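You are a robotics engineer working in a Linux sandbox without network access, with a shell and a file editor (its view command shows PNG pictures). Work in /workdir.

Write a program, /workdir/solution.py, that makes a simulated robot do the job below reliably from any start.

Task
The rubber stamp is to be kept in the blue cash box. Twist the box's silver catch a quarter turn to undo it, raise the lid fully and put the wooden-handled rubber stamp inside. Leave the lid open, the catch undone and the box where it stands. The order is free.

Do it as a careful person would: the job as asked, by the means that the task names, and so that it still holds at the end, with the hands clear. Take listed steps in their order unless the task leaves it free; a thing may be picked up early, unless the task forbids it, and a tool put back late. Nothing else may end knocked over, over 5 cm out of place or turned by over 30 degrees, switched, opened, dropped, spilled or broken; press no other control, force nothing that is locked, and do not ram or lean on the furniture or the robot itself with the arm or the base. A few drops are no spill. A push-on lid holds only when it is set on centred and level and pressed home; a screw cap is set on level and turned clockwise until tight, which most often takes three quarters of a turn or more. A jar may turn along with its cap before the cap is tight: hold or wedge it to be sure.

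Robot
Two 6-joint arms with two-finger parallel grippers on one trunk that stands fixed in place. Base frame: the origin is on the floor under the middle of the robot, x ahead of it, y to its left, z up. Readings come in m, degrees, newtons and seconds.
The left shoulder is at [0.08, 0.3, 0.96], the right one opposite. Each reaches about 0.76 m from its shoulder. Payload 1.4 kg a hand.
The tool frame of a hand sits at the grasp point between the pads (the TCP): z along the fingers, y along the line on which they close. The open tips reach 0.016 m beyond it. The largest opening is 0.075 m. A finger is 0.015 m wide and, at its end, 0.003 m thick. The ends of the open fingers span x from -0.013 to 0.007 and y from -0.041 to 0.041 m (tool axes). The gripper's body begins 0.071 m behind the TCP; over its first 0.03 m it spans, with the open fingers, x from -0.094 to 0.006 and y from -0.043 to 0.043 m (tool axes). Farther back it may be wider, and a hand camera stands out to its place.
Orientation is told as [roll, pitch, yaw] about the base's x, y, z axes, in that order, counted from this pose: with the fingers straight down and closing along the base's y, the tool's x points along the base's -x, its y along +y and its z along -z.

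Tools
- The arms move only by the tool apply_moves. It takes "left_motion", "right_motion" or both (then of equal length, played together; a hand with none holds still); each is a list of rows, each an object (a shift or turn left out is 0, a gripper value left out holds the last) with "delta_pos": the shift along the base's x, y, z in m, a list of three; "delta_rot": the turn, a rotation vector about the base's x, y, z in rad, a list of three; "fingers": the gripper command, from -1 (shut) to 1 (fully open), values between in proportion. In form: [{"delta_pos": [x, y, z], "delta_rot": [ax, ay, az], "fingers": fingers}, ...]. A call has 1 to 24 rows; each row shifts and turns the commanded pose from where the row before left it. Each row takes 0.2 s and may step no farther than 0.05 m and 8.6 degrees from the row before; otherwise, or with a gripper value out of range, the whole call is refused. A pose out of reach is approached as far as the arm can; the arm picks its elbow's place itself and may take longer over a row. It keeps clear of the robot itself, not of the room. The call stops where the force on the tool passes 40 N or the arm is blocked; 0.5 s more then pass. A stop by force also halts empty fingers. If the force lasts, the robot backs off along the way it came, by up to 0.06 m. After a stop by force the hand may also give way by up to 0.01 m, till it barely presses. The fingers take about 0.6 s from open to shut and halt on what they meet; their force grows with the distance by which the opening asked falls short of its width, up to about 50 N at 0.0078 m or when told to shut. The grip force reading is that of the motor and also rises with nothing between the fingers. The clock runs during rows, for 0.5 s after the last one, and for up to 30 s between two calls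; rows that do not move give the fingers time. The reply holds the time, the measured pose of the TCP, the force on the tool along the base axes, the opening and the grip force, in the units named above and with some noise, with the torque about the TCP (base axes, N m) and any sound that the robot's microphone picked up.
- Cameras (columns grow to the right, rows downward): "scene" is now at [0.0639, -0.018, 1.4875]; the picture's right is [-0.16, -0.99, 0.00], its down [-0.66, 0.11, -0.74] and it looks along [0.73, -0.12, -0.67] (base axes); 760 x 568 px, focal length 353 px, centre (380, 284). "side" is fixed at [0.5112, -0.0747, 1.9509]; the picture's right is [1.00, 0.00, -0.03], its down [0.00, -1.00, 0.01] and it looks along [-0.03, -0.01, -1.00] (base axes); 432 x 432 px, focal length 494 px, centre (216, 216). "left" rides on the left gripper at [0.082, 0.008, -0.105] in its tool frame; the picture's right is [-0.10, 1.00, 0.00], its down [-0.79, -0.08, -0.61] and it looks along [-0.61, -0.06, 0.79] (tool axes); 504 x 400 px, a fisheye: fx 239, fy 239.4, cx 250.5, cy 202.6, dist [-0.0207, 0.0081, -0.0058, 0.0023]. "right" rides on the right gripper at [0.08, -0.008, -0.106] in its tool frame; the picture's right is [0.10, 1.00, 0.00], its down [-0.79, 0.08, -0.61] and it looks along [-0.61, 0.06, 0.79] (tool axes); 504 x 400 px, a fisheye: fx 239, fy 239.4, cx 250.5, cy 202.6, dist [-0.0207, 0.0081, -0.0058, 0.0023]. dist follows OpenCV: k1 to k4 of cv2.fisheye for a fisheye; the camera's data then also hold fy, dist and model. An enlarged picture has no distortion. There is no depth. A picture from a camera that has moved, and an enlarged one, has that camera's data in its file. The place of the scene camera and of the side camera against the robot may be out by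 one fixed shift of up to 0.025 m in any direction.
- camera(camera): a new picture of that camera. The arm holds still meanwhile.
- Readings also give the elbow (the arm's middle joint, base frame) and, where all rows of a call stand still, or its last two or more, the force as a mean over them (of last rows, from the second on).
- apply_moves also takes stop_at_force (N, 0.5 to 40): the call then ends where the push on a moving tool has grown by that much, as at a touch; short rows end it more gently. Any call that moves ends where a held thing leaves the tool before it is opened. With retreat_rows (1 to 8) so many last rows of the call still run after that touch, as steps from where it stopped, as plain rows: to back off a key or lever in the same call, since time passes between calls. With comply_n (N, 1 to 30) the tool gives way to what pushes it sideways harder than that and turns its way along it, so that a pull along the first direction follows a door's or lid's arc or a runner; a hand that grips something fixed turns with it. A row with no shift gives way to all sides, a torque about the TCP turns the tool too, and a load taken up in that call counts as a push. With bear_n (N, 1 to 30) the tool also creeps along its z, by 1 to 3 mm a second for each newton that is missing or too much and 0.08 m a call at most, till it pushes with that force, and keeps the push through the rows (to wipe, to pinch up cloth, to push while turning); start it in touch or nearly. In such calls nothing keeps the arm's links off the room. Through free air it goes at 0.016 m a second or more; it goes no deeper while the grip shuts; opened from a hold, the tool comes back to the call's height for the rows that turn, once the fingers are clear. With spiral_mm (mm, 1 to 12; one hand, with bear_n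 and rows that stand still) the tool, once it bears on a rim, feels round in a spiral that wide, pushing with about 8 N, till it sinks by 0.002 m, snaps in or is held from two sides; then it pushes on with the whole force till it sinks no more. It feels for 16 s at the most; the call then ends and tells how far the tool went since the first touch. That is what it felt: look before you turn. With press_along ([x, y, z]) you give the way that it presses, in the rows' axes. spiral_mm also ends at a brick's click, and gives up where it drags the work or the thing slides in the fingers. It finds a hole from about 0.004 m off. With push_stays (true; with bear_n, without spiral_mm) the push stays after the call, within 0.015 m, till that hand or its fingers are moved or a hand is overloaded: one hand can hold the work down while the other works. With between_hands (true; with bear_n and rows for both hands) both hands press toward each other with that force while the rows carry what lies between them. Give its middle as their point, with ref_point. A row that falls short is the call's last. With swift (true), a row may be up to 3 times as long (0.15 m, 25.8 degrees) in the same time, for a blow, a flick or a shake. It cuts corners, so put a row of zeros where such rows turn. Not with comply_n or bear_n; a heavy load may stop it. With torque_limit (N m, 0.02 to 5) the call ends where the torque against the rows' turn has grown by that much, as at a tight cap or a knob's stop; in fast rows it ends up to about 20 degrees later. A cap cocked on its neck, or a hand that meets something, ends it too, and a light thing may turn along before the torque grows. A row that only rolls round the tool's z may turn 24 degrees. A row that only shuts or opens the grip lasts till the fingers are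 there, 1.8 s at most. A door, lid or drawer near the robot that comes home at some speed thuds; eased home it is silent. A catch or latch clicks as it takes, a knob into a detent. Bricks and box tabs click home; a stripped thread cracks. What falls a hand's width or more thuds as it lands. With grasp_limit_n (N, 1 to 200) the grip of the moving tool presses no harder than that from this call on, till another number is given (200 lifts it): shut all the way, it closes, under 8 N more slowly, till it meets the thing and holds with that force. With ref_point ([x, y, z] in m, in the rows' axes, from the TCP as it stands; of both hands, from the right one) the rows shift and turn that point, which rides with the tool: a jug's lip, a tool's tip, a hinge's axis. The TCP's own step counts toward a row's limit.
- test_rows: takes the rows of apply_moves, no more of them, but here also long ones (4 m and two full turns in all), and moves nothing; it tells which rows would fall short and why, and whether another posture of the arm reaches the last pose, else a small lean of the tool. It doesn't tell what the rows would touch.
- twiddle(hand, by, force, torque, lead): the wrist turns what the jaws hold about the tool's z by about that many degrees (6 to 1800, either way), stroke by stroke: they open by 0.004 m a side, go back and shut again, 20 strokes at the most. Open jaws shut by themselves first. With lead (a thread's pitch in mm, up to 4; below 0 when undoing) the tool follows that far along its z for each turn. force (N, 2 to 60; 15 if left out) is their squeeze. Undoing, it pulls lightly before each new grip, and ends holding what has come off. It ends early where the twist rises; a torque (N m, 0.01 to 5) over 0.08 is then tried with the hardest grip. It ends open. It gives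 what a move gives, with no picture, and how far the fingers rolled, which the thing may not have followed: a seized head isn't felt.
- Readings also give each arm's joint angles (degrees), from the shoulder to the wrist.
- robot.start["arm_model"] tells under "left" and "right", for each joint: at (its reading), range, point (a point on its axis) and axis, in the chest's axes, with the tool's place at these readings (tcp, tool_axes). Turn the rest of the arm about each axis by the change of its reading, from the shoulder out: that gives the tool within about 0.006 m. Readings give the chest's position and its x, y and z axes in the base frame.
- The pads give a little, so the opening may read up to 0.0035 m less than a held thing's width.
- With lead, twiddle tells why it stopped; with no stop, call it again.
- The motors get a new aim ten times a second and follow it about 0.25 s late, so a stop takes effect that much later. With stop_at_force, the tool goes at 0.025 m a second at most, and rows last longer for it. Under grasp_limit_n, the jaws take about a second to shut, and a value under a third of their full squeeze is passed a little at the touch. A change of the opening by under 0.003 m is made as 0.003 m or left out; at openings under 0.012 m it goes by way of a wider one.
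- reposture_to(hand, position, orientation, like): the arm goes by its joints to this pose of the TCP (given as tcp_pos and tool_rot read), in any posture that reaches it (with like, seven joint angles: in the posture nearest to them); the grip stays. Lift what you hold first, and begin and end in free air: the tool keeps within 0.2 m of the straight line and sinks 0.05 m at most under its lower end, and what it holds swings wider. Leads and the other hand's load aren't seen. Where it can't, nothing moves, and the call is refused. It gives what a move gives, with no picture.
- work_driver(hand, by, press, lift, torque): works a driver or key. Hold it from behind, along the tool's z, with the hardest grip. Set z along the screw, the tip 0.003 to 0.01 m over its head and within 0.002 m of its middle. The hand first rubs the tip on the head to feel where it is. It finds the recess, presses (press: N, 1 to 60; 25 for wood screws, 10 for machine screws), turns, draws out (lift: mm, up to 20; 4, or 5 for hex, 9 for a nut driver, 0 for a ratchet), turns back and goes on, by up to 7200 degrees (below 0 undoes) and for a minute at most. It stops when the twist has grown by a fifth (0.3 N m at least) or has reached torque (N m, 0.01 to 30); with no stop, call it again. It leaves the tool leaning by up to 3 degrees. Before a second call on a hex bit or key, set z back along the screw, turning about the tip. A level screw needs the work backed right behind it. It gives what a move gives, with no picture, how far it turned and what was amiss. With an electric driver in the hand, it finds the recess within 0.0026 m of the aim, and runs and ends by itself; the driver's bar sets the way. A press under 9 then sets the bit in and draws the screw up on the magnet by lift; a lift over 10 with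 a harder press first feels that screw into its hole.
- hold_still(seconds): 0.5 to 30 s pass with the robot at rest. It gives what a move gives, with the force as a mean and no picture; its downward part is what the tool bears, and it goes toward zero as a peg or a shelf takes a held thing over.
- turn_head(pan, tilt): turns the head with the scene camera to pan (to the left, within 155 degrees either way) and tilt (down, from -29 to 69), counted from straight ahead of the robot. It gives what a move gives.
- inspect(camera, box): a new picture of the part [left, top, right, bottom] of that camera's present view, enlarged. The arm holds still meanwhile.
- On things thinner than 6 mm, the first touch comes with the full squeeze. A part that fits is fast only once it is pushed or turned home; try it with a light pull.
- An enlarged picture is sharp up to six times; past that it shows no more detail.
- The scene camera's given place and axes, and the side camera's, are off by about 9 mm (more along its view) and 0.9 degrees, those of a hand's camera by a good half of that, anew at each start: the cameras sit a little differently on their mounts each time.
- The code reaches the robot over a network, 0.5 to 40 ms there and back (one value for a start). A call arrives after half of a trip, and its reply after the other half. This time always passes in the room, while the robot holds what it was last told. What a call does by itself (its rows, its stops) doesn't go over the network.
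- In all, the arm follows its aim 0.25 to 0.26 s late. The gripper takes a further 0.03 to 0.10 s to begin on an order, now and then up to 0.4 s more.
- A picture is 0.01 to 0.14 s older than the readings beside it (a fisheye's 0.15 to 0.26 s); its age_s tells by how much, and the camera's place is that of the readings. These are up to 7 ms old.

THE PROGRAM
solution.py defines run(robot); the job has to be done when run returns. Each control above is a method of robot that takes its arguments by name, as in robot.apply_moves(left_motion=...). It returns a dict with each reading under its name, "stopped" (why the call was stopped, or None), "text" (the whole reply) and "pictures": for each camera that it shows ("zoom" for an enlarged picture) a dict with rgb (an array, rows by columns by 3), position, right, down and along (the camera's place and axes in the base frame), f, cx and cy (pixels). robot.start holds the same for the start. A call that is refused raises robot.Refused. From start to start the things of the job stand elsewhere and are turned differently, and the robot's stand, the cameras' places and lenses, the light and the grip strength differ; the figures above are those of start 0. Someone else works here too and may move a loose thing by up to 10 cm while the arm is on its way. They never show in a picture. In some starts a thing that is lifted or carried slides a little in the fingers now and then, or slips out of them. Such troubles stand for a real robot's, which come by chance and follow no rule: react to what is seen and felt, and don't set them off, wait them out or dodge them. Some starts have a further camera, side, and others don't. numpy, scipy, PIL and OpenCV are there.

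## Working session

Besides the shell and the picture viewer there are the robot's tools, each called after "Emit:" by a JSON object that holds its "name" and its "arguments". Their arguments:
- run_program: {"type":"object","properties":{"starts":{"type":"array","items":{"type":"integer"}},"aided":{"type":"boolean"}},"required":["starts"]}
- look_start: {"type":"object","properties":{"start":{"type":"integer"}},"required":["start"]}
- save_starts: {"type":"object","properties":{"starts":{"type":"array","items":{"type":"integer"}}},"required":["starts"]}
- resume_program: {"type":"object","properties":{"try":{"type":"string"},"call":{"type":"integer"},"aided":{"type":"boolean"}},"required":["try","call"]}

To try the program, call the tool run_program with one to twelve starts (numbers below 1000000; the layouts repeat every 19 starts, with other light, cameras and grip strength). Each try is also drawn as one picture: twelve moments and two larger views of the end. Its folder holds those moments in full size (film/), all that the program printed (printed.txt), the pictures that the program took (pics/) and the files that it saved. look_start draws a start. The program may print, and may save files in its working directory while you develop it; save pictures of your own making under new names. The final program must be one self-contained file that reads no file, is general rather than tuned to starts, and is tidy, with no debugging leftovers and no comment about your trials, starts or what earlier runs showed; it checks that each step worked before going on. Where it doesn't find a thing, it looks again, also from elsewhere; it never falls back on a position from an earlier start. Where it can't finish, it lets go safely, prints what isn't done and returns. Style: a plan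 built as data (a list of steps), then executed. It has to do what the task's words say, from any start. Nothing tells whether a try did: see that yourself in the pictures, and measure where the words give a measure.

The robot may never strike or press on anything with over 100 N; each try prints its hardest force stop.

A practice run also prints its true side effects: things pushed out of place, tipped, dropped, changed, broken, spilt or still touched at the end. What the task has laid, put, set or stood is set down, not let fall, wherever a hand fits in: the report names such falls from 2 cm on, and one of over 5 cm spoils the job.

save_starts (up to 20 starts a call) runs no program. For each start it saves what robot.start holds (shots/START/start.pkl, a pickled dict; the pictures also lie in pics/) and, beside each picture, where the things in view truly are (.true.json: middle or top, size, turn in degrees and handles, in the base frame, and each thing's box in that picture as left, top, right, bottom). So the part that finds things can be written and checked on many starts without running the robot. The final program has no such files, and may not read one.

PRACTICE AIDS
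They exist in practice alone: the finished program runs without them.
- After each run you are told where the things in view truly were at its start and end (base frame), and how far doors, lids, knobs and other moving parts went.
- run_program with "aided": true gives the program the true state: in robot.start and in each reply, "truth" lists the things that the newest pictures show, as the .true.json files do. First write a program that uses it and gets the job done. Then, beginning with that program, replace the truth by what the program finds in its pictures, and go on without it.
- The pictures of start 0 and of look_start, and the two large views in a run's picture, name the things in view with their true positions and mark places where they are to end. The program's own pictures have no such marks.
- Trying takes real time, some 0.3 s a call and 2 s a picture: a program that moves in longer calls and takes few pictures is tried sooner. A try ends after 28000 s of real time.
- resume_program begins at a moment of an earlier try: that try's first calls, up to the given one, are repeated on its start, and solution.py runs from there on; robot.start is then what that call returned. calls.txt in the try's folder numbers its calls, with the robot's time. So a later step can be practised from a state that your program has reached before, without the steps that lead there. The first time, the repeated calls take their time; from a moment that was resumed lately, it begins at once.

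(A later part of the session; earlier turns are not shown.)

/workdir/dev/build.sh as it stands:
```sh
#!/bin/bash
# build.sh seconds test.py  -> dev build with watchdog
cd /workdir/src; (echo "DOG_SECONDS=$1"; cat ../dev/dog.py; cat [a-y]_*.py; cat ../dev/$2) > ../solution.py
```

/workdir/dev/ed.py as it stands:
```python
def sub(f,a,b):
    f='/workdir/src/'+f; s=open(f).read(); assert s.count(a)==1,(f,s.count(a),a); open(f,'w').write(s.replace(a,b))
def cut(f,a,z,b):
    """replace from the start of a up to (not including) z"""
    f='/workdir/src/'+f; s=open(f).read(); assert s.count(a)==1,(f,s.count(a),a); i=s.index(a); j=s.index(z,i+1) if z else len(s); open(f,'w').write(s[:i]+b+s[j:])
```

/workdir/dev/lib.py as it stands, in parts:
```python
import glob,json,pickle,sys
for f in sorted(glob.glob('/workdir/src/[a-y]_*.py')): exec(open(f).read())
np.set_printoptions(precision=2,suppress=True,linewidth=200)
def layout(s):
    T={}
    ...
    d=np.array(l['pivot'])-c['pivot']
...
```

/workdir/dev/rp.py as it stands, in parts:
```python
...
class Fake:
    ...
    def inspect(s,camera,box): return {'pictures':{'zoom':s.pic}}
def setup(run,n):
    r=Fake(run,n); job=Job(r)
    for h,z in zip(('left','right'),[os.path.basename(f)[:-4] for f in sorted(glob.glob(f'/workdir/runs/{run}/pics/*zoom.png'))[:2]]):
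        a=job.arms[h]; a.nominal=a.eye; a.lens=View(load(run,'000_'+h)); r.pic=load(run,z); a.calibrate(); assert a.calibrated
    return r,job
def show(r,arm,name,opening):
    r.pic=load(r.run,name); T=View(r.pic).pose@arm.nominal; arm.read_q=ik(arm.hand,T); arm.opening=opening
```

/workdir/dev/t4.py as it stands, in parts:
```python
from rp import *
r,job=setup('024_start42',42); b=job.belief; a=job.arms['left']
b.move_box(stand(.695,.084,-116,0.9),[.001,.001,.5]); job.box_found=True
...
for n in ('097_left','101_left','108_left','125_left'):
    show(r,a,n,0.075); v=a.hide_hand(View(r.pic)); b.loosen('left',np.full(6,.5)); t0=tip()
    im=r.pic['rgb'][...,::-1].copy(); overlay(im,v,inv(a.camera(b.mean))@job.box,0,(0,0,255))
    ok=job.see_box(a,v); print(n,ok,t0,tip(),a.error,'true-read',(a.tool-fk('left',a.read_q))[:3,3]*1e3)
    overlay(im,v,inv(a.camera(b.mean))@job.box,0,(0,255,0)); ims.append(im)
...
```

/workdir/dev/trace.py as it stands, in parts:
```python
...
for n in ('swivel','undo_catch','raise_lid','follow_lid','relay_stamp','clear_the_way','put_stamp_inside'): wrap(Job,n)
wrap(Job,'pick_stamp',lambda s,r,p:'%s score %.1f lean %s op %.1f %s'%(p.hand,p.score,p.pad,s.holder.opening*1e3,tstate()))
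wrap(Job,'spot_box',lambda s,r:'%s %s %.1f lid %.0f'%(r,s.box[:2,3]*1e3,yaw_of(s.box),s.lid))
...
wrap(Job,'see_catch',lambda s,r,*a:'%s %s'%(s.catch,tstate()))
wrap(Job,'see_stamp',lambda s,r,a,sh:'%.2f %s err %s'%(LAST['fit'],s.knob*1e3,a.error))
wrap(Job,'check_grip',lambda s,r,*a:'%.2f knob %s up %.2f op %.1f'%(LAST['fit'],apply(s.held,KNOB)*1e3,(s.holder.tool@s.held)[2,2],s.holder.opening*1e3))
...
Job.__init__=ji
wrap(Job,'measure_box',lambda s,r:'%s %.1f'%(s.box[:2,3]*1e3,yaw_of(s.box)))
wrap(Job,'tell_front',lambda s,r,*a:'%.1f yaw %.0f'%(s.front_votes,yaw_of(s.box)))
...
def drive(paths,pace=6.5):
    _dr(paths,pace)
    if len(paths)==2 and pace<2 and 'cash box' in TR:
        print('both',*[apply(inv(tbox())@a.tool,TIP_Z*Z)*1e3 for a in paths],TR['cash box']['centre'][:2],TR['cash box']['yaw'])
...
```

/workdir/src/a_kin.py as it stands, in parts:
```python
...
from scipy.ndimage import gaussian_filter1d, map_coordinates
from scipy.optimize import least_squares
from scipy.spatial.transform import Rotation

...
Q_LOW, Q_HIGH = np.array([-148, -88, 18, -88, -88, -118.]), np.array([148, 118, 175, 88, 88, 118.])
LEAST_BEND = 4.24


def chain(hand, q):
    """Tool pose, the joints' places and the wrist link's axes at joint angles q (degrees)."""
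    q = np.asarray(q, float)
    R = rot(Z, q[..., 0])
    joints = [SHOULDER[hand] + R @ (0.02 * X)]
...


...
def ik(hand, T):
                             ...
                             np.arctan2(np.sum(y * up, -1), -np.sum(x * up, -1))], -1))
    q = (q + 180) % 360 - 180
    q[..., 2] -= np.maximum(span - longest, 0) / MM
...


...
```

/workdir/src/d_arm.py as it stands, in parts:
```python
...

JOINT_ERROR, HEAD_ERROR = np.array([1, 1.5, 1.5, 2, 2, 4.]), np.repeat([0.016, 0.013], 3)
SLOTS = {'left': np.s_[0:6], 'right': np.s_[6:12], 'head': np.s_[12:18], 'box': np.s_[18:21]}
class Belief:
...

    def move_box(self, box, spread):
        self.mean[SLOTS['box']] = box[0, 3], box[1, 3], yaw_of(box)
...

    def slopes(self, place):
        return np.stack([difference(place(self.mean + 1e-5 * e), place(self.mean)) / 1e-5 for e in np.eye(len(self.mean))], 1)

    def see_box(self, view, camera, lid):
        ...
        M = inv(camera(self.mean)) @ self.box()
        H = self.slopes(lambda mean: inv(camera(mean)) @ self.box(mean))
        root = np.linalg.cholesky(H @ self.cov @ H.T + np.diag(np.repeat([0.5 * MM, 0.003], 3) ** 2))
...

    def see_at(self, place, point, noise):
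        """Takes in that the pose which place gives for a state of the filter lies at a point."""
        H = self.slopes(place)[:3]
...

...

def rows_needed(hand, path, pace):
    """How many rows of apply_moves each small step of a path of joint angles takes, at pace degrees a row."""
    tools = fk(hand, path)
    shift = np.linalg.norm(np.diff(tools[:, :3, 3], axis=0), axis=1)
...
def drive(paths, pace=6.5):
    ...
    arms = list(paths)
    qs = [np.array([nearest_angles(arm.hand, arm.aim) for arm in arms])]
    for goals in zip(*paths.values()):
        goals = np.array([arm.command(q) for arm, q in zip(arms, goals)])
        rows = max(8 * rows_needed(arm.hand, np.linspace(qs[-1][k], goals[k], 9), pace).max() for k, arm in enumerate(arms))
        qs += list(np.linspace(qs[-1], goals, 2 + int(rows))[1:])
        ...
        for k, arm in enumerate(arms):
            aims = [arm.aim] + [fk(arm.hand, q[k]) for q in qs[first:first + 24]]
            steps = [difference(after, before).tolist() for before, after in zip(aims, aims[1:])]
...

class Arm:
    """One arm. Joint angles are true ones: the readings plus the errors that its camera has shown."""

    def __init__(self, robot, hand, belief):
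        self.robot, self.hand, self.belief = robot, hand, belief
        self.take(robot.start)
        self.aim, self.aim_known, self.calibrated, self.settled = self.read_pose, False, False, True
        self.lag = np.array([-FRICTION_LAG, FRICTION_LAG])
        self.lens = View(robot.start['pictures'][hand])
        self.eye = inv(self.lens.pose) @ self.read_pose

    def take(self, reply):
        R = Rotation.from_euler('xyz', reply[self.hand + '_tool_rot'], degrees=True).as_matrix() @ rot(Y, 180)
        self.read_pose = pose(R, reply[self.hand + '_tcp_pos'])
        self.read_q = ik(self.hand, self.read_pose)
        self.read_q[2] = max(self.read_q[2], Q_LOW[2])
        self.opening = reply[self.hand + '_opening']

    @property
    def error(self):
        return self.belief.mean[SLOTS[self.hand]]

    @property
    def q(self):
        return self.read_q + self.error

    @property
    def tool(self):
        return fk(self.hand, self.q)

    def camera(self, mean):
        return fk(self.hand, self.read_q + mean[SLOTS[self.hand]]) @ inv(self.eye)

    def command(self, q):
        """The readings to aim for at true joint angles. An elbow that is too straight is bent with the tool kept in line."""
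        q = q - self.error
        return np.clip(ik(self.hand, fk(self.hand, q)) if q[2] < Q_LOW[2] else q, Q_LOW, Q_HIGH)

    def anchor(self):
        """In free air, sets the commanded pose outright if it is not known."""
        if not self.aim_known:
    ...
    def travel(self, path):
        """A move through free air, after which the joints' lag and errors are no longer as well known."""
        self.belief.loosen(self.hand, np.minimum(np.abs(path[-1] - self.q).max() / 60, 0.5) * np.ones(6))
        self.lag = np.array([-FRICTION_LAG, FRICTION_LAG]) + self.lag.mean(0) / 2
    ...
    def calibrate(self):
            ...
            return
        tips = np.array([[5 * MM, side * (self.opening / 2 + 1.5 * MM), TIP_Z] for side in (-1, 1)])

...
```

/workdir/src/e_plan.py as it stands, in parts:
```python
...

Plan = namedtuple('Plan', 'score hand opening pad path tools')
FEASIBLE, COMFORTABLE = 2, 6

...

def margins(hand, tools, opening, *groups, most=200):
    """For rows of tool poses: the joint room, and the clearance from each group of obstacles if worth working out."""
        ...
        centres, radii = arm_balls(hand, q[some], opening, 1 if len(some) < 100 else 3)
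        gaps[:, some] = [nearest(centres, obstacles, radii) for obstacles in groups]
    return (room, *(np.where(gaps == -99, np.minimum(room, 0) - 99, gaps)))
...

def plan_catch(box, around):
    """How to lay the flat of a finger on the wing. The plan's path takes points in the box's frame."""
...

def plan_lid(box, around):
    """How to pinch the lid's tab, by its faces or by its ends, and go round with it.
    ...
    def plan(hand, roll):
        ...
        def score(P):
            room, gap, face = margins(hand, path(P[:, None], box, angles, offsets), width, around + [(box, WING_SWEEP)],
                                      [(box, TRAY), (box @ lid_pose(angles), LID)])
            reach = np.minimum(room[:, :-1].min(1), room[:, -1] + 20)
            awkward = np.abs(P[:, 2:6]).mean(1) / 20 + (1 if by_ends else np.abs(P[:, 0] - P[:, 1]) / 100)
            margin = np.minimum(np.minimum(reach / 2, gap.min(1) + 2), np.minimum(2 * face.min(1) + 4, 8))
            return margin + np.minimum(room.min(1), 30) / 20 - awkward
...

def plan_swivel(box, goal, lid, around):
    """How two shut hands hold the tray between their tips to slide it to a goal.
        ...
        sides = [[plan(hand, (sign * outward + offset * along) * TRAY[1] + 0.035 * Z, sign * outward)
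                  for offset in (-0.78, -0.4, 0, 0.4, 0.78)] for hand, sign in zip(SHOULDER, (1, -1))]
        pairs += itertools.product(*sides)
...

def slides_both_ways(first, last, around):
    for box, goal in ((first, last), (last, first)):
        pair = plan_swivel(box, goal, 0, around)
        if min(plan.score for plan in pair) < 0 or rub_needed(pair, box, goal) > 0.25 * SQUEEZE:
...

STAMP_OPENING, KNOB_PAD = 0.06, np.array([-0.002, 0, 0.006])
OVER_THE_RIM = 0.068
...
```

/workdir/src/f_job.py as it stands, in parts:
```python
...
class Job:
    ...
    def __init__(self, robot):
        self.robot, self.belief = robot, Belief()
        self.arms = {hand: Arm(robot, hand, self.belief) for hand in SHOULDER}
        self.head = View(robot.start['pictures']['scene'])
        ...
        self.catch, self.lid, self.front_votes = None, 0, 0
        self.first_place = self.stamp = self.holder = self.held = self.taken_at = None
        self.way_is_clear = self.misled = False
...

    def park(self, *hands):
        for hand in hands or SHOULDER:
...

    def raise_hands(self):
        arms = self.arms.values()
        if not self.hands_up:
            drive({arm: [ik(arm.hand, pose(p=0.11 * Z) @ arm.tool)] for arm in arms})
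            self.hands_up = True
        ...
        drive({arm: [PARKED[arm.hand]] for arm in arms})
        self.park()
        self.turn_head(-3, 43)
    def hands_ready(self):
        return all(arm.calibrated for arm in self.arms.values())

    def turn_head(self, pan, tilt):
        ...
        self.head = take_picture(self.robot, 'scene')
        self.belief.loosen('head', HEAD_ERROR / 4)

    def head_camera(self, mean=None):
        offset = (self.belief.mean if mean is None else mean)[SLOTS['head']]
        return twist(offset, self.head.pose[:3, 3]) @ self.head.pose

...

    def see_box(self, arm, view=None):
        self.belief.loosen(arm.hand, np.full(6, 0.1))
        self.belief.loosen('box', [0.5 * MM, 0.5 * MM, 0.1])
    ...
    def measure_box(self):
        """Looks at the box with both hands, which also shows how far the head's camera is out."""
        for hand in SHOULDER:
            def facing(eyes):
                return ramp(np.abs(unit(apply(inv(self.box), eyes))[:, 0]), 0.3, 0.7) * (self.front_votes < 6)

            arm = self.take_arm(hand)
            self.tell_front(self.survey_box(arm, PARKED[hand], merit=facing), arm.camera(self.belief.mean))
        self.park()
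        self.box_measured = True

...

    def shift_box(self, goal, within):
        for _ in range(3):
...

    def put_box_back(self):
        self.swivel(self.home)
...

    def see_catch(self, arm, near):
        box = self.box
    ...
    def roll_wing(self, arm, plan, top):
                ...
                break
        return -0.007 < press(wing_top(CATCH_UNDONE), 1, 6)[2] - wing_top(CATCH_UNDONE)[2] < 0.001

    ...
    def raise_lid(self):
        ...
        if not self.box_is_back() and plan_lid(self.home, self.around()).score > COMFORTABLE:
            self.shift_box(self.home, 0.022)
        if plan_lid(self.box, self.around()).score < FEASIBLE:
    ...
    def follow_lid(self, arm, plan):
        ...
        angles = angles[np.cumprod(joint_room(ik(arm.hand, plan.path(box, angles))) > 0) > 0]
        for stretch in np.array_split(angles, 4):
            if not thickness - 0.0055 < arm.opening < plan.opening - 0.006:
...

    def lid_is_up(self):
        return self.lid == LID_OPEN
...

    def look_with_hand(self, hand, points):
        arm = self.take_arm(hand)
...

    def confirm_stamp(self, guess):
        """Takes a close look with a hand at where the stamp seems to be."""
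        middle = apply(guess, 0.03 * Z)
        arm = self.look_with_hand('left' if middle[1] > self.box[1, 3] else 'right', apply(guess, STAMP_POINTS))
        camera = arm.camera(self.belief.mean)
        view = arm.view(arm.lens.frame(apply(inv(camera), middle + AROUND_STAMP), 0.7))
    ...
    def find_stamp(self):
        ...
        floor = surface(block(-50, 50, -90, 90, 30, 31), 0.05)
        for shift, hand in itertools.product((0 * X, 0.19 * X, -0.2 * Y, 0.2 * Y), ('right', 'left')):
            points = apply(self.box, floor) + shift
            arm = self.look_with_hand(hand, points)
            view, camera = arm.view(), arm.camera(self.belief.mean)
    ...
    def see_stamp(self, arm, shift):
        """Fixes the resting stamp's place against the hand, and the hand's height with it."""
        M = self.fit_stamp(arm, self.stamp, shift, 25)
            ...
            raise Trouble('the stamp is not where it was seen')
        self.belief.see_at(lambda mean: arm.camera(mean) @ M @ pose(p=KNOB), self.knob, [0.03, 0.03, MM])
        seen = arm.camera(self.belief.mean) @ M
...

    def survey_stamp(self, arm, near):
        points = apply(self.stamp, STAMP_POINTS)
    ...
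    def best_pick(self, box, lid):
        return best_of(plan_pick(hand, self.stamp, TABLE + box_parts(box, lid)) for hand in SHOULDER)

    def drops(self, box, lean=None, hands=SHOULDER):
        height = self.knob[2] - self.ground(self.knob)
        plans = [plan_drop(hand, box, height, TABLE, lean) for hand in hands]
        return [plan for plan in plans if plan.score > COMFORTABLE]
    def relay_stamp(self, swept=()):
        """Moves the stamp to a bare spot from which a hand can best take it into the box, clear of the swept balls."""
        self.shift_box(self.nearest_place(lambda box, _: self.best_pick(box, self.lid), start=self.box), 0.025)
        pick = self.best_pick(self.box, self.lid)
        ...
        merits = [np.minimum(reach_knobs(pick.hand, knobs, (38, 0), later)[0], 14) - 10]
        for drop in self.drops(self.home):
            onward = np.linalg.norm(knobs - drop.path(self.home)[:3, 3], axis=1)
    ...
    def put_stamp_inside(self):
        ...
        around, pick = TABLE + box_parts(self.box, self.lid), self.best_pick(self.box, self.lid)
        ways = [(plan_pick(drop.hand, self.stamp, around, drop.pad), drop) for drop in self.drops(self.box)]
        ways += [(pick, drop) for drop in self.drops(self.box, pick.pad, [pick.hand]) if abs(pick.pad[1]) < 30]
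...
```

```bash
cd /workdir; cp -r src /tmp/src_024; cd dev; cat > e1.py <<'E'
from ed import *
import re
def rx(f,a,b):
    f='/workdir/src/'+f; s=open(f).read(); t=re.sub(a,b,s); assert t!=s,(f,a); open(f,'w').write(t)
# ---- kinematics
sub('a_kin.py','''LEAST_BEND = 4.24

''','''LEAST_BEND = 4.24

# Joint angles are readings. The functions here take anything for an arm that tells, as a Build does,
# where its shoulder lies and what has to be added to its readings.
Build = namedtuple('Build', 'shoulder error')

''')
sub('a_kin.py','q = np.asarray(q, float)\n    R = rot(Z, q[..., 0])','q = q + arm.error\n    R = rot(Z, q[..., 0])')
sub('a_kin.py','q = (q + 180) % 360 - 180','q = (q - arm.error + 180) % 360 - 180')
for f in ('a_kin.py','b_shapes.py','e_plan.py'):
    rx(f,r'SHOULDER\[hand\]','arm.shoulder')
    rx(f,r'(?<=[(])hand(?=[,)])','arm')
# ---- belief and arm
cut('d_arm.py','JOINT_ERROR, HEAD_ERROR =','    def move_box','''# Each joint's reading has a fixed offset, and some play and sag that change as the arm moves (degrees).
# Each camera is off its given place by a shift and a turn (m, rad).
OFFSET, PLAY = np.array([0.6, 0.3, 0.4, 3, 1.8, 1.8]), np.array([0.15, 0.2, 0.3, 0.3, 0.4, 0.3])
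MOUNT, HEAD = np.array([0.0035, 0.0035, 0.0065, 0.008, 0.008, 0.008]), np.repeat([0.016, 0.013], 3)
SPREADS = {'left offset': OFFSET, 'left play': PLAY, 'left mount': MOUNT,
           'right offset': OFFSET, 'right play': PLAY, 'right mount': MOUNT, 'head': HEAD, 'box': np.zeros(3)}
SLOTS = {name: np.s_[6 * k:6 * k + 6] for k, name in enumerate(SPREADS)}


class Belief:
    """A Kalman filter over the errors of the joints' readings and the cameras' places, and the box's x, y and yaw."""

    def __init__(self):
        self.cov = np.diag(np.concatenate(list(SPREADS.values())) ** 2)
        self.mean = np.zeros(len(self.cov))

    def part(self, slot, mean=None):
        return (self.mean if mean is None else mean)[SLOTS[slot]]

    def box(self, mean=None):
        return stand(*self.part('box', mean), TABLE_Z)

    def loosen(self, slot, spread):
        self.cov[SLOTS[slot], SLOTS[slot]] += np.diag(np.square(spread))

    def fade(self, slot, keep):
        """Keeps only a share of what has been learnt of one kind of error."""
        for values in (self.mean, self.cov, self.cov.T):
            values[SLOTS[slot]] *= keep
        self.loosen(slot, SPREADS[slot] * np.sqrt(1 - keep ** 2))

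''')
cut('d_arm.py','    def slopes','    def see_box','''    def slopes(self, predict):
        now = predict(self.mean)
        return np.stack([(predict(self.mean + 1e-5 * e) - now) / 1e-5 for e in np.eye(len(self.mean))], 1)

    def take_in(self, predict, seen, noise):
        """Takes in a measurement that predict gives for a state of the filter. False if it is too unlikely."""
        H, surprise = self.slopes(predict), seen - predict(self.mean)
        weights = inv(H @ self.cov @ H.T + noise ** 2 * np.eye(len(H)))
        if surprise @ weights @ surprise > 40:
            return False
        gain = self.cov @ H.T @ weights
        self.mean += gain @ surprise
        self.cov -= gain @ H @ self.cov
        return True

''')
sub('d_arm.py','self.slopes(lambda mean: inv(camera(mean)) @ self.box(mean))','self.slopes(lambda mean: difference(inv(camera(mean)) @ self.box(mean), M))')
cut('d_arm.py','\n    def see_at','\n\n# -----','')
sub('d_arm.py','def rows_needed(hand, path, pace)','def rows_needed(arm, path, pace)')
sub('d_arm.py','tools = fk(hand, path)','tools = fk(arm, path)')
sub('d_arm.py','nearest_angles(arm.hand, arm.aim)','nearest_angles(arm.nominal, arm.aim)')
sub('d_arm.py','rows_needed(arm.hand,','rows_needed(arm.nominal,')
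sub('d_arm.py','fk(arm.hand, q[k])','fk(arm.nominal, q[k])')
cut('d_arm.py','class Arm:','    def anchor','''class Arm:
    """One arm, as far as its camera has shown how it truly is."""

    def __init__(self, robot, hand, belief):
        self.robot, self.hand, self.belief, self.nominal = robot, hand, belief, Build(SHOULDER[hand], np.zeros(6))
        self.take(robot.start)
        self.first_q, self.aim, self.aim_known, self.calibrated, self.settled = self.q, self.read_pose, False, False, True
        self.lag = np.array([-FRICTION_LAG, FRICTION_LAG])
        self.lens = View(robot.start['pictures'][hand])
        self.given_eye = inv(self.lens.pose) @ self.read_pose

    def take(self, reply):
        R = Rotation.from_euler('xyz', reply[self.hand + '_tool_rot'], degrees=True).as_matrix() @ rot(Y, 180)
        self.read_pose = pose(R, reply[self.hand + '_tcp_pos'])
        self.q = ik(self.nominal, self.read_pose)
        self.q[2] = max(self.q[2], Q_LOW[2])
        self.opening = reply[self.hand + '_opening']

    def build(self, mean=None):
        """The arm in a state of the filter. In its first posture the offsets leave the fingertips where they are read."""
        offset, play = (self.belief.part(self.hand + kind, mean) for kind in (' offset', ' play'))
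        read, true = fk(self.nominal, np.array([self.first_q, self.first_q + offset]))[:, :3, 3]
        return Build(self.nominal.shoulder + read - true, offset + play)

    def mounted_eye(self, mean=None):
        """The tool's pose in the frame of the hand's camera."""
        return twist(self.belief.part(self.hand + ' mount', mean), np.zeros(3)) @ self.given_eye

    def camera(self, mean=None):
        return fk(self.build(mean), self.q) @ inv(self.mounted_eye(mean))

    shoulder = property(lambda self: self.build().shoulder)
    error = property(lambda self: self.build().error)
    tool = property(lambda self: fk(self, self.q))
    eye = property(mounted_eye)

    def command(self, q):
        """The nearest joint angles that can be asked for. An elbow that is too straight is bent with the tool kept in line."""
        return np.clip(ik(self.nominal, fk(self.nominal, q)) if q[2] < Q_LOW[2] else q, Q_LOW, Q_HIGH)

''')
sub('d_arm.py','''        """A move through free air, after which the joints' lag and errors are no longer as well known."""
        self.belief.loosen(self.hand, np.minimum(np.abs(path[-1] - self.q).max() / 60, 0.5) * np.ones(6))''','''        """A move through free air, after which the joints' lag and play are no longer as well known."""
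        self.belief.fade(self.hand + ' play', np.exp(-np.abs(path[-1] - self.q).max() / 80))''')
rx('d_arm.py',r'(nearest_angles|jacobian|fk)\(self\.hand,',r'\1(self,')
cut('d_arm.py','        tips = np.array([[5 * MM',None,'''        tips = np.array([[5 * MM, side * (self.opening / 2 + 2.3 * MM), TIP_Z] for side in (-1, 1)])
        self.calibrated = self.belief.take_in(lambda mean: view.project(apply(self.mounted_eye(mean), tips)).ravel(), seen.ravel(), 0.7)
''')
sub('a_kin.py','from scipy.optimize import least_squares\n','')
# ---- plans
sub('e_plan.py',"'score hand opening","'score arm opening")
rx('e_plan.py',r'Plan\(best, hand,','Plan(best, arm,')
rx('e_plan.py',r'arm\.hand','arm')
for n in ('plan_catch(box','plan_lid(box','plan_swivel(box, goal, lid','slides_both_ways(first'): sub('e_plan.py','def '+n,'def '+n.replace('(','(arms, '))
sub('e_plan.py','plan_swivel(box, goal, 0','plan_swivel(arms, box, goal, 0')
rx('e_plan.py',r'product\(SHOULDER','product(arms')
sub('e_plan.py','for hand, sign in zip(SHOULDER,','for arm, sign in zip(arms,')
E
python3 e1.py; cd ../src; grep -n "least_squares" *.py; grep -nE "\bhand\b" a_kin.py b_shapes.py e_plan.py | grep -v '"""'; grep -n "SHOULDER\|\.hand\|hands\|HEAD_ERROR\|SLOTS\|self.arms" f_job.py | wc -l; sed -n 215,345p c_view.py
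```

```text
e_plan.py:294:            raise Trouble('there is no free way for the %s arm' % hand)
52


def catch_angle(view, M):
    """How far the catch of the box at pose M in the camera's frame is turned, by its edges; None if they are not there."""
    mm = view.focal[0] * MM / np.linalg.norm(apply(M, CATCH_PIVOT))
    width, angles = max(0.45 * mm, 0.8), np.arange(-10, 101, 2.5)
    edges = blur(edge_map(width, blur(view.light, width), 0.5 * blur(view.blue, 1.3 * width)), 0.4 * mm)
    poses, shifts = M @ catch_pose(angles), np.array(list(itertools.product(np.linspace(-3, 3, 9), repeat=2)))
    scores = -0.005 * dot(shifts, shifts)[:, None]
    for part in (WING, HOOK, HOOK_NOSE):
        points, tangent, facing, _ = placed_edges(poses, cuboid_edges(part, 0.002, 0.002))
        pixels = view.project(points)
        u, v = np.moveaxis(unit(view.project(points + MM * tangent) - pixels), -1, 0)
        pixels = pixels + mm * shifts[:, None, None]
        match = view.at(edges[..., 0], pixels) * (v * v - u * u) - view.at(edges[..., 1], pixels) * 2 * u * v
        weight = (facing.min(0) < 0) * np.where(facing.max(0) > 0, 1, 0.5)
        scores = scores + np.sum(match * weight * view.shows(pixels), 2) / weight.sum(1) / 3
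    return angles[np.argmax(scores.max(0))] if scores.max() > 0.2 else None


def bare_table(view, camera):
    """Points of the table top, 1 cm apart, and for each its distance from anything that is not plain bare wood."""
    x, y = np.meshgrid(np.arange(0.36, 0.9, 0.002), np.arange(-0.55, 0.5, 0.002), indexing='ij')
    points = np.stack([x, y, 0 * x + TABLE_Z], -1)
    pixels = view.project(apply(inv(camera), points))
    red, blue, light = (blur(view.at(image, pixels), 1) for image in (view.red, view.blue, view.light))
    wood = view.shows(pixels) & (red > 0.15) & (blue < -0.8)
    bare = wood & (np.abs(red - np.median(red[wood])) < 0.12) & (np.abs(blue - np.median(blue[wood])) < 0.45)
    _, labels, stats, _ = cv2.connectedComponentsWithStats((bare & (light - blur(light, 6) > -0.06)).astype(np.uint8), None, None, None, 4)
    top = np.isin(labels, [k for k in range(1, len(stats)) if stats[k, cv2.CC_STAT_HEIGHT] > 70])
    free = 0.002 * cv2.distanceTransform(np.pad(top, 1).astype(np.uint8), cv2.DIST_L2, 3)[1:-1, 1:-1]
    return points[::5, ::5].reshape(-1, 3), free[::5, ::5].ravel()


def find_fingertips(view):
    """The pixels of the two open fingertips, which stand dark against the room; None if unclear."""
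    grey = view.rgb.mean(2)
    rows, columns = grey.shape
    room = np.median(grey[rows // 4:rows // 2, columns // 3:2 * columns // 3])
    tips = []
    for half in (slice(0, columns // 2), slice(columns // 2, columns)):
        part = grey[:, half]
        finger = np.percentile(part[rows // 2:3 * rows // 4], 8)
        _, labels, stats, _ = cv2.connectedComponentsWithStats((part < (room + finger) / 2).astype(np.uint8))
        if finger > 0.7 * room or len(stats) < 2:
            return None
        v, u = np.nonzero(labels == 1 + np.argmax(stats[1:, cv2.CC_STAT_AREA]))
        if v.min() < rows // 6 or np.sum(v < v.min() + 20) > 550:
            return None
        tips.append([half.start + u[v < v.min() + 3].mean(), v.min()])
    return np.array(tips)



def stamp_wood(view, mm):
    """2 where the picture shows the stamp's wood, 1 for the paler wood of the table, 0 elsewhere; mm is in pixels."""
    red = blur(view.red, max(0.7 * mm, 0.7))
    wood = ramp(red, 0.12, 0.2) * ramp(-red, -0.68, -0.58) * ramp(-view.blue, 0.6, 0.9) * (1 - view.hidden)
    usual = np.median(red[wood > 0.9]) if np.any(wood > 0.9) else 0
    table = (wood * (np.abs(red - usual) < 0.07)).astype(np.float32) + 1e-4
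    width = 2 * int(40 * mm) + 1
    usual = cv2.blur(table * np.clip(red, usual - 0.07, usual + 0.07), (width, width)) / cv2.blur(table, (width, width))
    before_blue = cv2.morphologyEx(np.uint8(view.blue > 0.3), cv2.MORPH_CLOSE, np.ones((2 * int(25 * mm) + 1,) * 2))
    return wood * (1 + np.maximum(ramp(red - usual, 0.01, 0.055), before_blue))


BLOCK_EDGES = cuboid_edges(block(-30.5, 30.5, -15.5, 15.5, 3, 18.5), 0.0075)
# Balls that trace the handle: height, radius, and how fast the radius grows with the height.
HANDLE = np.array([(23, 7.7, -0.06), (28, 7.4, -0.06), (33, 7.1, -0.06), (45, 8.9, 0.39), (50, 10.8, 0.39), (55, 12.8, 0.39)])
CROWN = np.radians([-15, 5, 25, 45, 65, 82])
STAMP_PARTS = np.s_[:12], np.s_[12:24], np.s_[24:]


def stamp_outline(M):
    """For stamps at poses M in a camera's frame: points on their edges, outward normals, which are seen, which are outline."""
    axis, knob = M[:, None, :3, 2], apply(M, KNOB)[:, None]
    sight = unit(knob)
    side = np.cross(axis, sight)
    length = np.linalg.norm(side, axis=-1) + 1e-6
    side, up = side / length[..., None], np.cross(sight, side) / length[..., None]
    lean = np.concatenate([-np.arcsin(np.clip(HANDLE[:, 2] / length, -1, 1)), CROWN + 0 * length], 1)[..., None]
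    heights, radii = np.r_[HANDLE[:, 0] * MM, KNOB[2] + 0 * CROWN], np.r_[HANDLE[:, 1] * MM, KNOB_RADIUS + 0 * CROWN]
    centres = apply(M, heights[:, None] * Z)
    normals = [np.sin(lean) * up + sign * np.cos(lean) * side for sign in (-1, 1)]
    handle = np.concatenate([centres + radii[:, None] * normal for normal in normals], 1)
    rims, tangent, facing, outward = placed_edges(M, BLOCK_EDGES)
    across = unit(np.cross(tangent, rims))
    points = np.concatenate([handle, rims], 1)
    normals = np.concatenate(normals + [across * np.sign(dot(across, outward))[..., None]], 1)
    every = np.ones(handle.shape[:2], bool)
    seen, rays = np.c_[every, facing.min(0) < 0], unit(points)
    for k in (1, 4, 6):
        seen &= dot(centres[:, k], centres[:, k])[:, None] - dot(rays, centres[:, k, None]) ** 2 > (0.9 * radii[k]) ** 2
    return points, normals, seen, np.c_[every, facing.max(0) > 0]


class StampFinder:
    """Scores stamp poses in one picture by the edges and by the hue of the wood."""

    def __init__(self, view, reach):
        self.view, self.mm = view, view.focal[0] * MM / reach
        self.wood = stamp_wood(view, self.mm)
        width = max(0.7 * self.mm, 0.8)
        edges = edge_map(width, blur(view.light, width), 2 * blur(view.red, 1.3 * width))
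        self.sharp = np.dstack([edges, self.wood]).astype(np.float32)
        self.soft = blur(self.sharp, 2.5 * self.mm) * np.float32([2, 2, 1])

    def score(self, M, maps):
        points, normals, seen, outline = stamp_outline(M)
        pixels = self.view.project(points)
        step = self.view.project(points + 3 * MM * normals) - pixels
        on, inner, outer, hidden = (cv2.remap(image, (pixels + k * step).astype(np.float32), None, cv2.INTER_LINEAR)
                                    for image, k in ((maps, 0), (maps, -1), (maps, 1), (self.view.hidden, 0)))
        u, v = np.moveaxis(unit(step + 1e-9), -1, 0)
        edge = on[..., 0] * (u * u - v * v) + on[..., 1] * 2 * u * v
        hue = np.clip(inner[..., 2] - np.maximum(outer[..., 2], 0.8), -1, 1)
        weight = seen * (1 - hidden) * np.where(outline, 1, 0.3)
        agreement = weight * (edge * np.minimum(inner[..., 2] + 0.2, 1) + 0.5 * outline * hue)
        parts = np.stack([agreement[:, part].sum(1) / (weight[:, part].sum(1) + 1.5) for part in STAMP_PARTS])
        return 0.7 * parts.mean(0) + 0.3 * parts.min(0)

    def fit(self, place, span, first=1200):
        """The best parameters for place, which gives poses in the camera's frame, and their score."""
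        rough, _ = search(lambda P: self.score(place(P), self.soft), 0 * span, span, first, rounds=5)
        return search(lambda P: self.score(place(P), self.sharp), rough, 0.25 * span, size=80, rounds=8)

    def hints(self):
        """Pixels of the patches whose hue is most like the stamp's, best first."""
        patches = blur(self.wood, 8 * self.mm)
        v, u = np.nonzero((patches == cv2.dilate(patches, np.ones((int(50 * self.mm),) * 2))) & (patches > 0.4))
        return np.c_[u, v][np.argsort(-patches[v, u])]
```

```bash
cd /workdir/dev; cat > e2.py <<'E'
from ed import *
import re
def rx(f,a,b):
    f='/workdir/src/'+f; s=open(f).read(); t=re.sub(a,b,s); assert t!=s,(f,a); open(f,'w').write(t)
F='f_job.py'; P='e_plan.py'
sub(P,"arm' % hand)","arm' % arm.hand)")
sub(F,"self.arms = {hand: Arm(robot, hand, self.belief) for hand in SHOULDER}","self.arms = self.left, self.right = [Arm(robot, hand, self.belief) for hand in SHOULDER]")
rx(F,r'self\.arms\.values\(\)','self.arms')
rx(F,r'\b(ik|route|arm_balls|arm_bounds|plan_pick|reach_knobs)\((arm|other)\.hand,',r'\1(\2,')
rx(F,r'\b(plan|pick|drop)\.hand\b',r'\1.arm')
rx(F,r'\(self\.belief\.mean\)','()')
cut(F,'    def park(self','    def raise_hands','''    def park(self, but=None):
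        for arm in self.arms:
            if arm is not but:
                if np.abs(arm.q - PARKED[arm.hand]).max() > 8:
                    self.go(arm, PARKED[arm.hand])
                arm.anchor()

    def take_arm(self, arm, opening):
        self.park(but=arm)
        arm.grip(opening)
        return arm

''')
sub(F,'''        arms = self.arms
        if not self.hands_up''','''        if not self.hands_up''')
rx(F,r'for arm in arms','for arm in self.arms')
sub(F,'HEAD_ERROR / 4','HEAD / 4')
sub(F,'''        offset = (self.belief.mean if mean is None else mean)[SLOTS['head']]
        return twist(offset, self.head.pose[:3, 3]) @ self.head.pose''','''        return twist(self.belief.part('head', mean), self.head.pose[:3, 3]) @ self.head.pose''')
sub(F,"self.belief.loosen(arm.hand, np.full(6, 0.1))","self.belief.fade(arm.hand + ' play', 0.92)")
sub(F,'''        for hand in SHOULDER:
            def facing(eyes):
                return ramp(np.abs(unit(apply(inv(self.box), eyes))[:, 0]), 0.3, 0.7) * (self.front_votes < 6)

            arm = self.take_arm(hand)
            self.tell_front(self.survey_box(arm, PARKED[hand], merit=facing), arm.camera())
''','''        def facing(eyes):
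            return ramp(np.abs(unit(apply(inv(self.box), eyes))[:, 0]), 0.3, 0.7) * (self.front_votes < 6)

        for arm in self.arms:
            self.park(but=arm)
            self.tell_front(self.survey_box(arm, PARKED[arm.hand], merit=facing), arm.camera())
''')
rx(F,r'\b(plan_catch|plan_lid|plan_swivel|slides_both_ways|planner)\(',r'\1(self.arms, ')
sub(F,'[(self.arms[plan.arm], plan) for plan in plans]','[(plan.arm, plan) for plan in plans]')
rx(F,r'arm = self\.take_arm\((plan|pick)\.arm\)\n        arm\.grip\(\1\.opening\)',r'arm = self.take_arm(\1.arm, \1.opening)')
sub(F,'''        arm, planned = self.take_arm(plan.arm), self.knob
        arm.grip(plan.opening)
''','''        arm, planned = self.take_arm(plan.arm, plan.opening), self.knob
''')
cut(F,'    def look_with_hand','    def confirm_stamp','''    def look_with_hand(self, arm, points):
        self.take_arm(arm, FULL_OPENING)
        near = nearest_angles(arm, pose(tool_axes(bearing(arm, points.mean(0)), 30, 0), points.mean(0) + [-0.1, 0, 0.15]))
        self.go(arm, viewpoint(arm, near, points, self.obstacles(arm), self.clear_sight(points)))

''')
sub(F,'''        arm = self.look_with_hand('left' if middle[1] > self.box[1, 3] else 'right', apply(guess, STAMP_POINTS))
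''','''        arm = self.left if middle[1] > self.box[1, 3] else self.right
        self.look_with_hand(arm, apply(guess, STAMP_POINTS))
''')
sub(F,'''for shift, hand in itertools.product((0 * X, 0.19 * X, -0.2 * Y, 0.2 * Y), ('right', 'left')):''','''for shift, arm in itertools.product((0 * X, 0.19 * X, -0.2 * Y, 0.2 * Y), (self.right, self.left)):''')
sub(F,'arm = self.look_with_hand(hand, points)','self.look_with_hand(arm, points)')
cut(F,'        self.belief.see_at','    def survey_stamp','''        ray = unit(arm.camera()[:3, :3] @ apply(M, KNOB))
        self.belief.take_in(lambda mean: apply(arm.camera(mean) @ M, KNOB)[2:], self.knob[2:], np.hypot(MM, 5 * MM * ray[2]))
        seen = arm.camera() @ M
        shift = apply(seen, KNOB) - self.knob
        shift -= ray * shift[2] * ray[2] / (ray[2] ** 2 + 0.04)
        self.stamp = pose(p=shift * [1, 1, 0]) @ turn_about(self.knob, rot(Z, yaw_of(seen @ inv(self.stamp)))) @ self.stamp

''')
sub(F,'''"""Fixes the resting stamp's place against the hand, and the hand's height with it."""''','''"""Fixes the resting stamp's place against the hand. Its known height settles what the picture leaves open in depth."""''')
sub(F,'plan_pick(hand, self.stamp, TABLE + box_parts(box, lid)) for hand in SHOULDER','plan_pick(arm, self.stamp, TABLE + box_parts(box, lid)) for arm in self.arms')
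sub(F,'def drops(self, box, lean=None, hands=SHOULDER):','def drops(self, box, arms, lean=None):')
sub(F,'plan_drop(hand, box, height, TABLE, lean) for hand in hands','plan_drop(arm, box, height, TABLE, lean) for arm in arms')
sub(F,'self.drops(self.home)','self.drops(self.home, self.arms)')
sub(F,'self.drops(self.box)]','self.drops(self.box, self.arms)]')
sub(F,'self.drops(self.box, pick.pad, [pick.arm])','self.drops(self.box, [pick.arm], pick.pad)')
# ---- making room
cut(F,'    def shift_box','    def put_box_back','''    def make_room(self, planner, place, what):
        """A plan for the box as it stands, once it has been slid, if need be, towards the goal that place gives."""
        plan, goal = planner(self.arms, self.box, self.around()), None
        for _ in range(3):
            if plan.score > FEASIBLE:
                break
            goal = place() if goal is None else goal
            if self.box_is_at(goal, 0.012):
                break
            self.swivel(goal)
            plan = planner(self.arms, self.box, self.around())
        if plan.score < 0:
            raise Trouble(what + ' is out of reach')
        return plan

''')
cut(F,'''        if plan_lid(self.arms, self.home, self.around(stamp)).score > FEASIBLE:''','    def see_catch','''        around = self.around(stamp)
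        if self.catch_turn is None or plan_catch(self.arms, self.home @ self.catch_turn, around).score < FEASIBLE:
            planners = [plan_catch] if plan_lid(self.arms, self.home, around).score > FEASIBLE else [plan_lid, plan_catch]
            self.catch_turn = inv(self.home) @ self.nearest_place(*planners, start=self.home, stamp=stamp)
        return self.home @ self.catch_turn

''')
sub(F,'self.first_place = self.stamp =','self.first_place = self.catch_turn = self.stamp =')
cut(F,'        if plan_catch(self.arms, self.box, self.around()).score < FEASIBLE:','        arm = self.take_arm','''        plan = self.make_room(plan_catch, self.catch_place, 'the catch')
''')
cut(F,'            self.shift_box(self.home, 0.022)','        arm = self.take_arm','''            self.put_box_back()
        plan = self.make_room(plan_lid, lambda: self.nearest_place(plan_lid, start=self.box), 'the lid')
''')
cut(F,'        self.shift_box(self.nearest_place(lambda','        self.park()','''        def planner(_, box, __):
            return self.best_pick(box, self.lid)

        pick = self.make_room(planner, lambda: self.nearest_place(planner, start=self.box), 'the stamp')
''')
sub(F,'press(wing_top(CATCH_UNDONE), 1, 6)','press(wing_top(CATCH_UNDONE), 1, 8)')
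cut(F,'        for stretch in np.array_split(angles, 4):','    def lid_is_up','''        for stretch in np.array_split(angles, 6):
            if not thickness - 0.0055 < arm.opening < plan.opening - 0.006:
                raise Trouble('the tab is not between the fingers')
            lifts = box[:3, :3] @ rot(Y, stretch) @ Z * (2.5 * np.cos(np.radians(stretch + 12)))[:, None]
            arm.slide(plan.path(box, stretch), lifts, plan.pad)
            self.lid = stretch[-1]
            if self.lid < 90 and np.linalg.norm((arm.tool - plan.path(box, self.lid))[:3, 3]) > 0.03:
                arm.slide(plan.path(box, angles[angles < self.lid][::-1]))
                self.lid = 0
                raise Trouble('the lid does not follow')

''')
# ---- margins
sub(P,'FEASIBLE, COMFORTABLE = 2, 6','FEASIBLE, COMFORTABLE = 3.5, 6')
cut(P,'def margins','    q = ik','''def margins(arm, tools, opening, *groups, most=200, bulk=0):
    """For rows of tool poses: the joint room, and the clearance from each group of obstacles if worth working out.

    Against the last group, all but the fingers count as thicker by bulk.
    """
''')
sub(P,'''        gaps[:, some] = [nearest(centres, obstacles, radii) for obstacles in groups]''','''        gaps[:-1, some] = np.reshape([nearest(centres, obstacles, radii) for obstacles in groups[:-1]], gaps[:-1, some].shape)
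        gaps[-1, some] = nearest(centres, groups[-1], radii + bulk * behind_fingers)''') if 0 else None
sub(P,'''        centres, radii = arm_balls(arm, q[some], opening, 1 if len(some) < 100 else 3)
        gaps[:, some] = [nearest(centres, obstacles, radii) for obstacles in groups]''','''        stride = 1 if len(some) < 100 else 3
        centres, radii = arm_balls(arm, q[some], opening, stride)
        thicker = radii + bulk * (np.arange(len(radii)) >= 2 * len(FINGER) / stride)
        gaps[:, some] = [nearest(centres, obstacles, thicker if obstacles is groups[-1] else radii) for obstacles in groups]''')
sub(P,'(box @ lid_pose(angles), LID)])','(box @ lid_pose(angles), LID)], bulk=0.018)')
sub(P,'np.minimum(2 * face.min(1) + 4, 8)','np.minimum(2 * face.min(1) + 6, 8)')
sub(P,'np.array([-0.002, 0, 0.006])','np.array([-0.002, 0, 0.005])')
# ---- tracing
s=open('trace.py').read()
s=s.replace("%(p.hand,p.score","%(p.arm.hand,p.score").replace("s.knob*1e3,a.error))","s.knob*1e3,TR.get('rubber stamp',{}).get('centre')))").replace("'%.2f %s err %s'","'%.2f %s %s'")
s=s.replace("wrap(Job,'measure_box',lambda s,r:'%s %.1f'%(s.box[:2,3]*1e3,yaw_of(s.box)))","wrap(Job,'measure_box',lambda s,r:'%s %.1f %s'%(s.box[:2,3]*1e3,yaw_of(s.box),[a.error for a in s.arms]))\nwrap(Job,'make_room',lambda s,r,*a:'%s %.1f %s %.0f'%(a[2],r.score,r.arm.hand,r.opening*1e3))")
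s=s.replace("    _dr(paths,pace)\n","""    def lead(tag):
        for a,p in paths.items():
            d=difference(fk(a.nominal,a.command(p[-1])),a.read_pose)
            if np.linalg.norm(d[:3])>0.045 or tag: print('lead',tag,a.hand[0],'%.0f mm %.0f deg'%(np.linalg.norm(d[:3])*1e3,np.degrees(np.linalg.norm(d[3:]))),a.command(p[-1])-a.q)
    try: _dr(paths,pace)
    except Trouble: lead('STOP'); raise
    lead('')
""")
open('trace.py','w').write(s)
E
python3 e2.py; cd ../src; grep -n "SHOULDER\|\.hand\b\|hands\b\|HEAD_ERROR\|SLOTS\|shift_box" f_job.py | cut -c1-170; cd ../dev; cat mock.py | head -60
```

```text
17:        self.arms = self.left, self.right = [Arm(robot, hand, self.belief) for hand in SHOULDER]
49:                if np.abs(arm.q - PARKED[arm.hand]).max() > 8:
50:                    self.go(arm, PARKED[arm.hand])
58:    def raise_hands(self):
68:        drive({arm: [PARKED[arm.hand]] for arm in self.arms})
150:        self.belief.fade(arm.hand + ' play', 0.92)
165:        """Looks at the box with both hands, which also shows how far the head's camera is out."""
171:            self.tell_front(self.survey_box(arm, PARKED[arm.hand], merit=facing), arm.camera())
206:        """Slides the box to a goal between the tips of both hands."""
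209:            raise Trouble('the hands cannot get at both sides of the box')
"""Kinematic stand-in for dry runs: perfect tracking, start pictures only."""
import sys,pickle,json,glob,runpy,os,numpy as np
sys.path.insert(0,'/workdir/dev')
from kin import *
class Mock:
    class Refused(Exception): pass
    def __init__(s,n):
        s.start=pickle.load(open(f'/workdir/shots/{n}/start.pkl','rb'));T={}
        for f in glob.glob(f'/workdir/shots/{n}/pics/*.true.json'):
            for t in json.load(open(f))['things']: T[t['name']]=t
        s.start['truth']=list(T.values());s.r=dict(s.start);s.n=0
    def apply_moves(s,**k):
        s.n+=1;s.r=dict(s.r)
        for h in BASE:
            T=read_pose(s.r,h);rows=k.get(h+'_motion',[]);assert len(rows)<=24
            for row in rows:
                assert np.linalg.norm(row.get('delta_pos',[0]))<0.05 and np.linalg.norm(row.get('delta_rot',[0]))<0.15; s.rows=getattr(s,'rows',0)+1
                T=pose(Rot.from_rotvec(row.get('delta_rot',[0,0,0])).as_matrix()@T[:3,:3],T[:3,3]+row.get('delta_pos',[0,0,0]))
                if 'fingers' in row: s.r[h+'_opening']=(row['fingers']+1)*0.0375
            s.r[h+'_tcp_pos']=T[:3,3].tolist();s.r[h+'_tool_rot']=Rot.from_matrix(T[:3,:3]@DOWN).as_euler('xyz',degrees=True).tolist()
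            q=ik(h,T[:3,:3],T[:3,3])[0];g=1 if h=='right' else -1
            s.r[h+'_joint angles']=[g*q[0],q[1],0,q[2],q[3],90-g*q[4],g*q[5]]
        return s.r
    def reposture_to(s,**k): return s.r
    def turn_head(s,**k): return s.r
    def hold_still(s,**k): return s.r
    def camera(s,camera): s.n+=1;return s.r
    def inspect(s,camera,box): s.n+=1;return dict(s.r,pictures={'zoom':s.start['pictures'][camera]})
if __name__=='__main__':
    os.chdir('/tmp')
    for n in sys.argv[1:]:
        m=Mock(int(n));runpy.run_path('/workdir/solution.py')['run'](m);print('mock ok',n,m.n,'calls',m.rows,'rows')
```

```bash
cd /workdir/dev; ./build.sh 1500 trace.py; python3 -m pyflakes ../solution.py 2>&1 | head; OMP_NUM_THREADS=1 timeout 300 python3 mock.py 6 | tail -3; tail -8 /tmp/log.txt | cut -c1-200
python3 - <<'E'
import sys; sys.path.insert(0,'/workdir/dev')
s=open('/workdir/dev/rp.py').read()
s=s[:s.index('def setup')]+'''def setup(run,n):
    r=Fake(run,n); job=Job(r)
    for a,f in zip(job.arms,sorted(glob.glob(f'/workdir/runs/{run}/pics/*zoom.png'))):
        a.lens=View(load(run,'000_'+a.hand)); r.pic=load(run,os.path.basename(f)[:-4]); a.calibrate(); assert a.calibrated
    return r,job
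def show(r,arm,name,opening):
    r.pic=load(r.run,name); T=View(r.pic).pose@arm.given_eye; arm.q=ik(arm.nominal,T); arm.opening=opening
'''
open('/workdir/dev/rp.py','w').write(s)
s=open('/workdir/dev/lib.py').read()+'''ARMS=[type('A',(),dict(hand=h,shoulder=SHOULDER[h],error=np.zeros(6)))() for h in SHOULDER]\n'''
open('/workdir/dev/lib.py','w').write(s)
E
sed -i "s/job.arms\['left'\]/job.left/; s/b.loosen('left',np.full(6,.5))/b.fade('left play',.5)/; s/fk('left',a.read_q)/fk(a.nominal,a.q)/" t4.py; python3 t4.py
```

```text
python3.13: No module named pyflakes
mock ok 6 49 calls 175 rows
  #59 see_box l False 0.14 tip [-144.7   50.3  104.8] moved [0.0 0.0 0.0]
 #59 see_catch ! the box is not where it was seen
  #61 spot_box True [589.1  94.5] 7.3 lid 0 
 #61 make_room the catch 12.5 left 0 
  #65 see_box l False 0.02 tip [-159.5  -34.3  143.0] moved [0.0 0.0 0.0]
 #65 see_catch ! the box is not where it was seen
 #65 ABORT
 #65 END T[c0 l-0 box [0.591, 0.09] 8 st [0.584, -0.161, 0.939] t0] 18s cpu 18s
097_left True [-215.58 -150.74  114.11] [-208.95 -156.01  117.76] [-0.48 -0.23 -0.21 -3.1   1.64  0.93] true-read [-8.37 -4.21  3.81]
101_left True [-140.76   13.77  115.37] [-139.74   12.62  124.13] [-0.6  -0.39 -0.35 -4.34  2.01  0.01] true-read [-11.35  -4.8   20.64]
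108_left True [-113.01   17.41   90.98] [-114.44   17.75   81.5 ] [-0.5   0.13  0.17 -3.9   2.09  0.79] true-read [-10.03  -4.11   9.69]
125_left True [-140.99 -102.99   90.25] [-141.01 -107.05   89.08] [-0.44  0.18  0.17 -3.67  1.06  0.72] true-read [-8.15 -2.17  1.49]
```

```bash
cd /workdir/dev; python3 - <<'E'
import cv2
im=cv2.imread('../view/a.png'); h,w=im.shape[:2]; cv2.imwrite('../view/b.png',cv2.resize(im[:h//2+330,w//2:],None,fx=1.3,fy=1.3)[:520]) 
a=im[:300,w//2+200:]; b=im[h//2:h//2+520,200:w//2]; cv2.imwrite('../view/b.png',cv2.resize(a,None,fx=2,fy=2))
E
```

```text
(no output)
```

View /workdir/view/b.png

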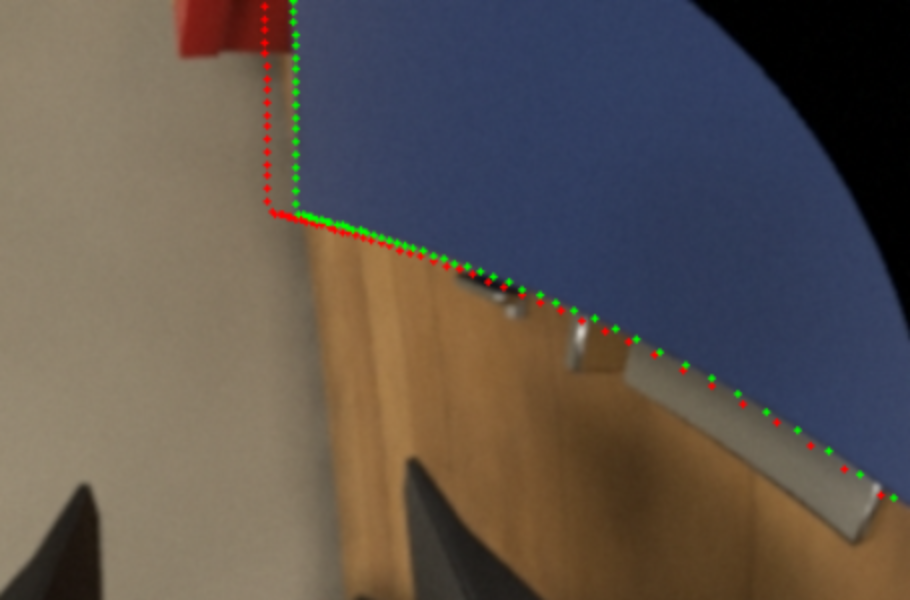

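```bash
cd /workdir; sed -n 80,92p runs/024_start42/calls.txt | tr '\n' ';'; for n in 097_left 101_left 108_left; do python3 -c "
import json;d=json.load(open('runs/024_start42/pics/$n.json'));print(d['age_s'],d['position'])"; done; grep -h "see_box . True" runs/024_start{38,40,46}/log.txt | sed 's/.*moved//; s/[][]//g' | awk '{m=sqrt($1*$1+$2*$2+$3*$3); printf "%.0f ",m}'
```

```text
80 178.7 s hold_still;81 178.7 s camera;82 178.9 s inspect;83 182.1 s apply_moves;84 183.1 s hold_still;85 183.1 s camera;86 185.3 s apply_moves;87 187.4 s apply_moves;88 188.2 s apply_moves;89 188.9 s apply_moves;90 189.9 s hold_still;91 190.0 s camera;92 191.0 s apply_moves;0.207 [0.5899, 0.4051, 1.1303]
0.192 [0.6375, 0.2043, 1.0383]
0.21 [0.629, 0.1783, 1.0079]
23 7 13 1 1 1 23 4 1 5 1 10 2 4 1 1 2 2 4 1 6 2 3 13 7 8 2 5 2 9 10 2 7 3 5 1 8 2 5 11 2 32 18 5 5 4 4 1 2 1 7 1 2 5 3 3 1 3 3 1 5 3 10 8 10 4 
```

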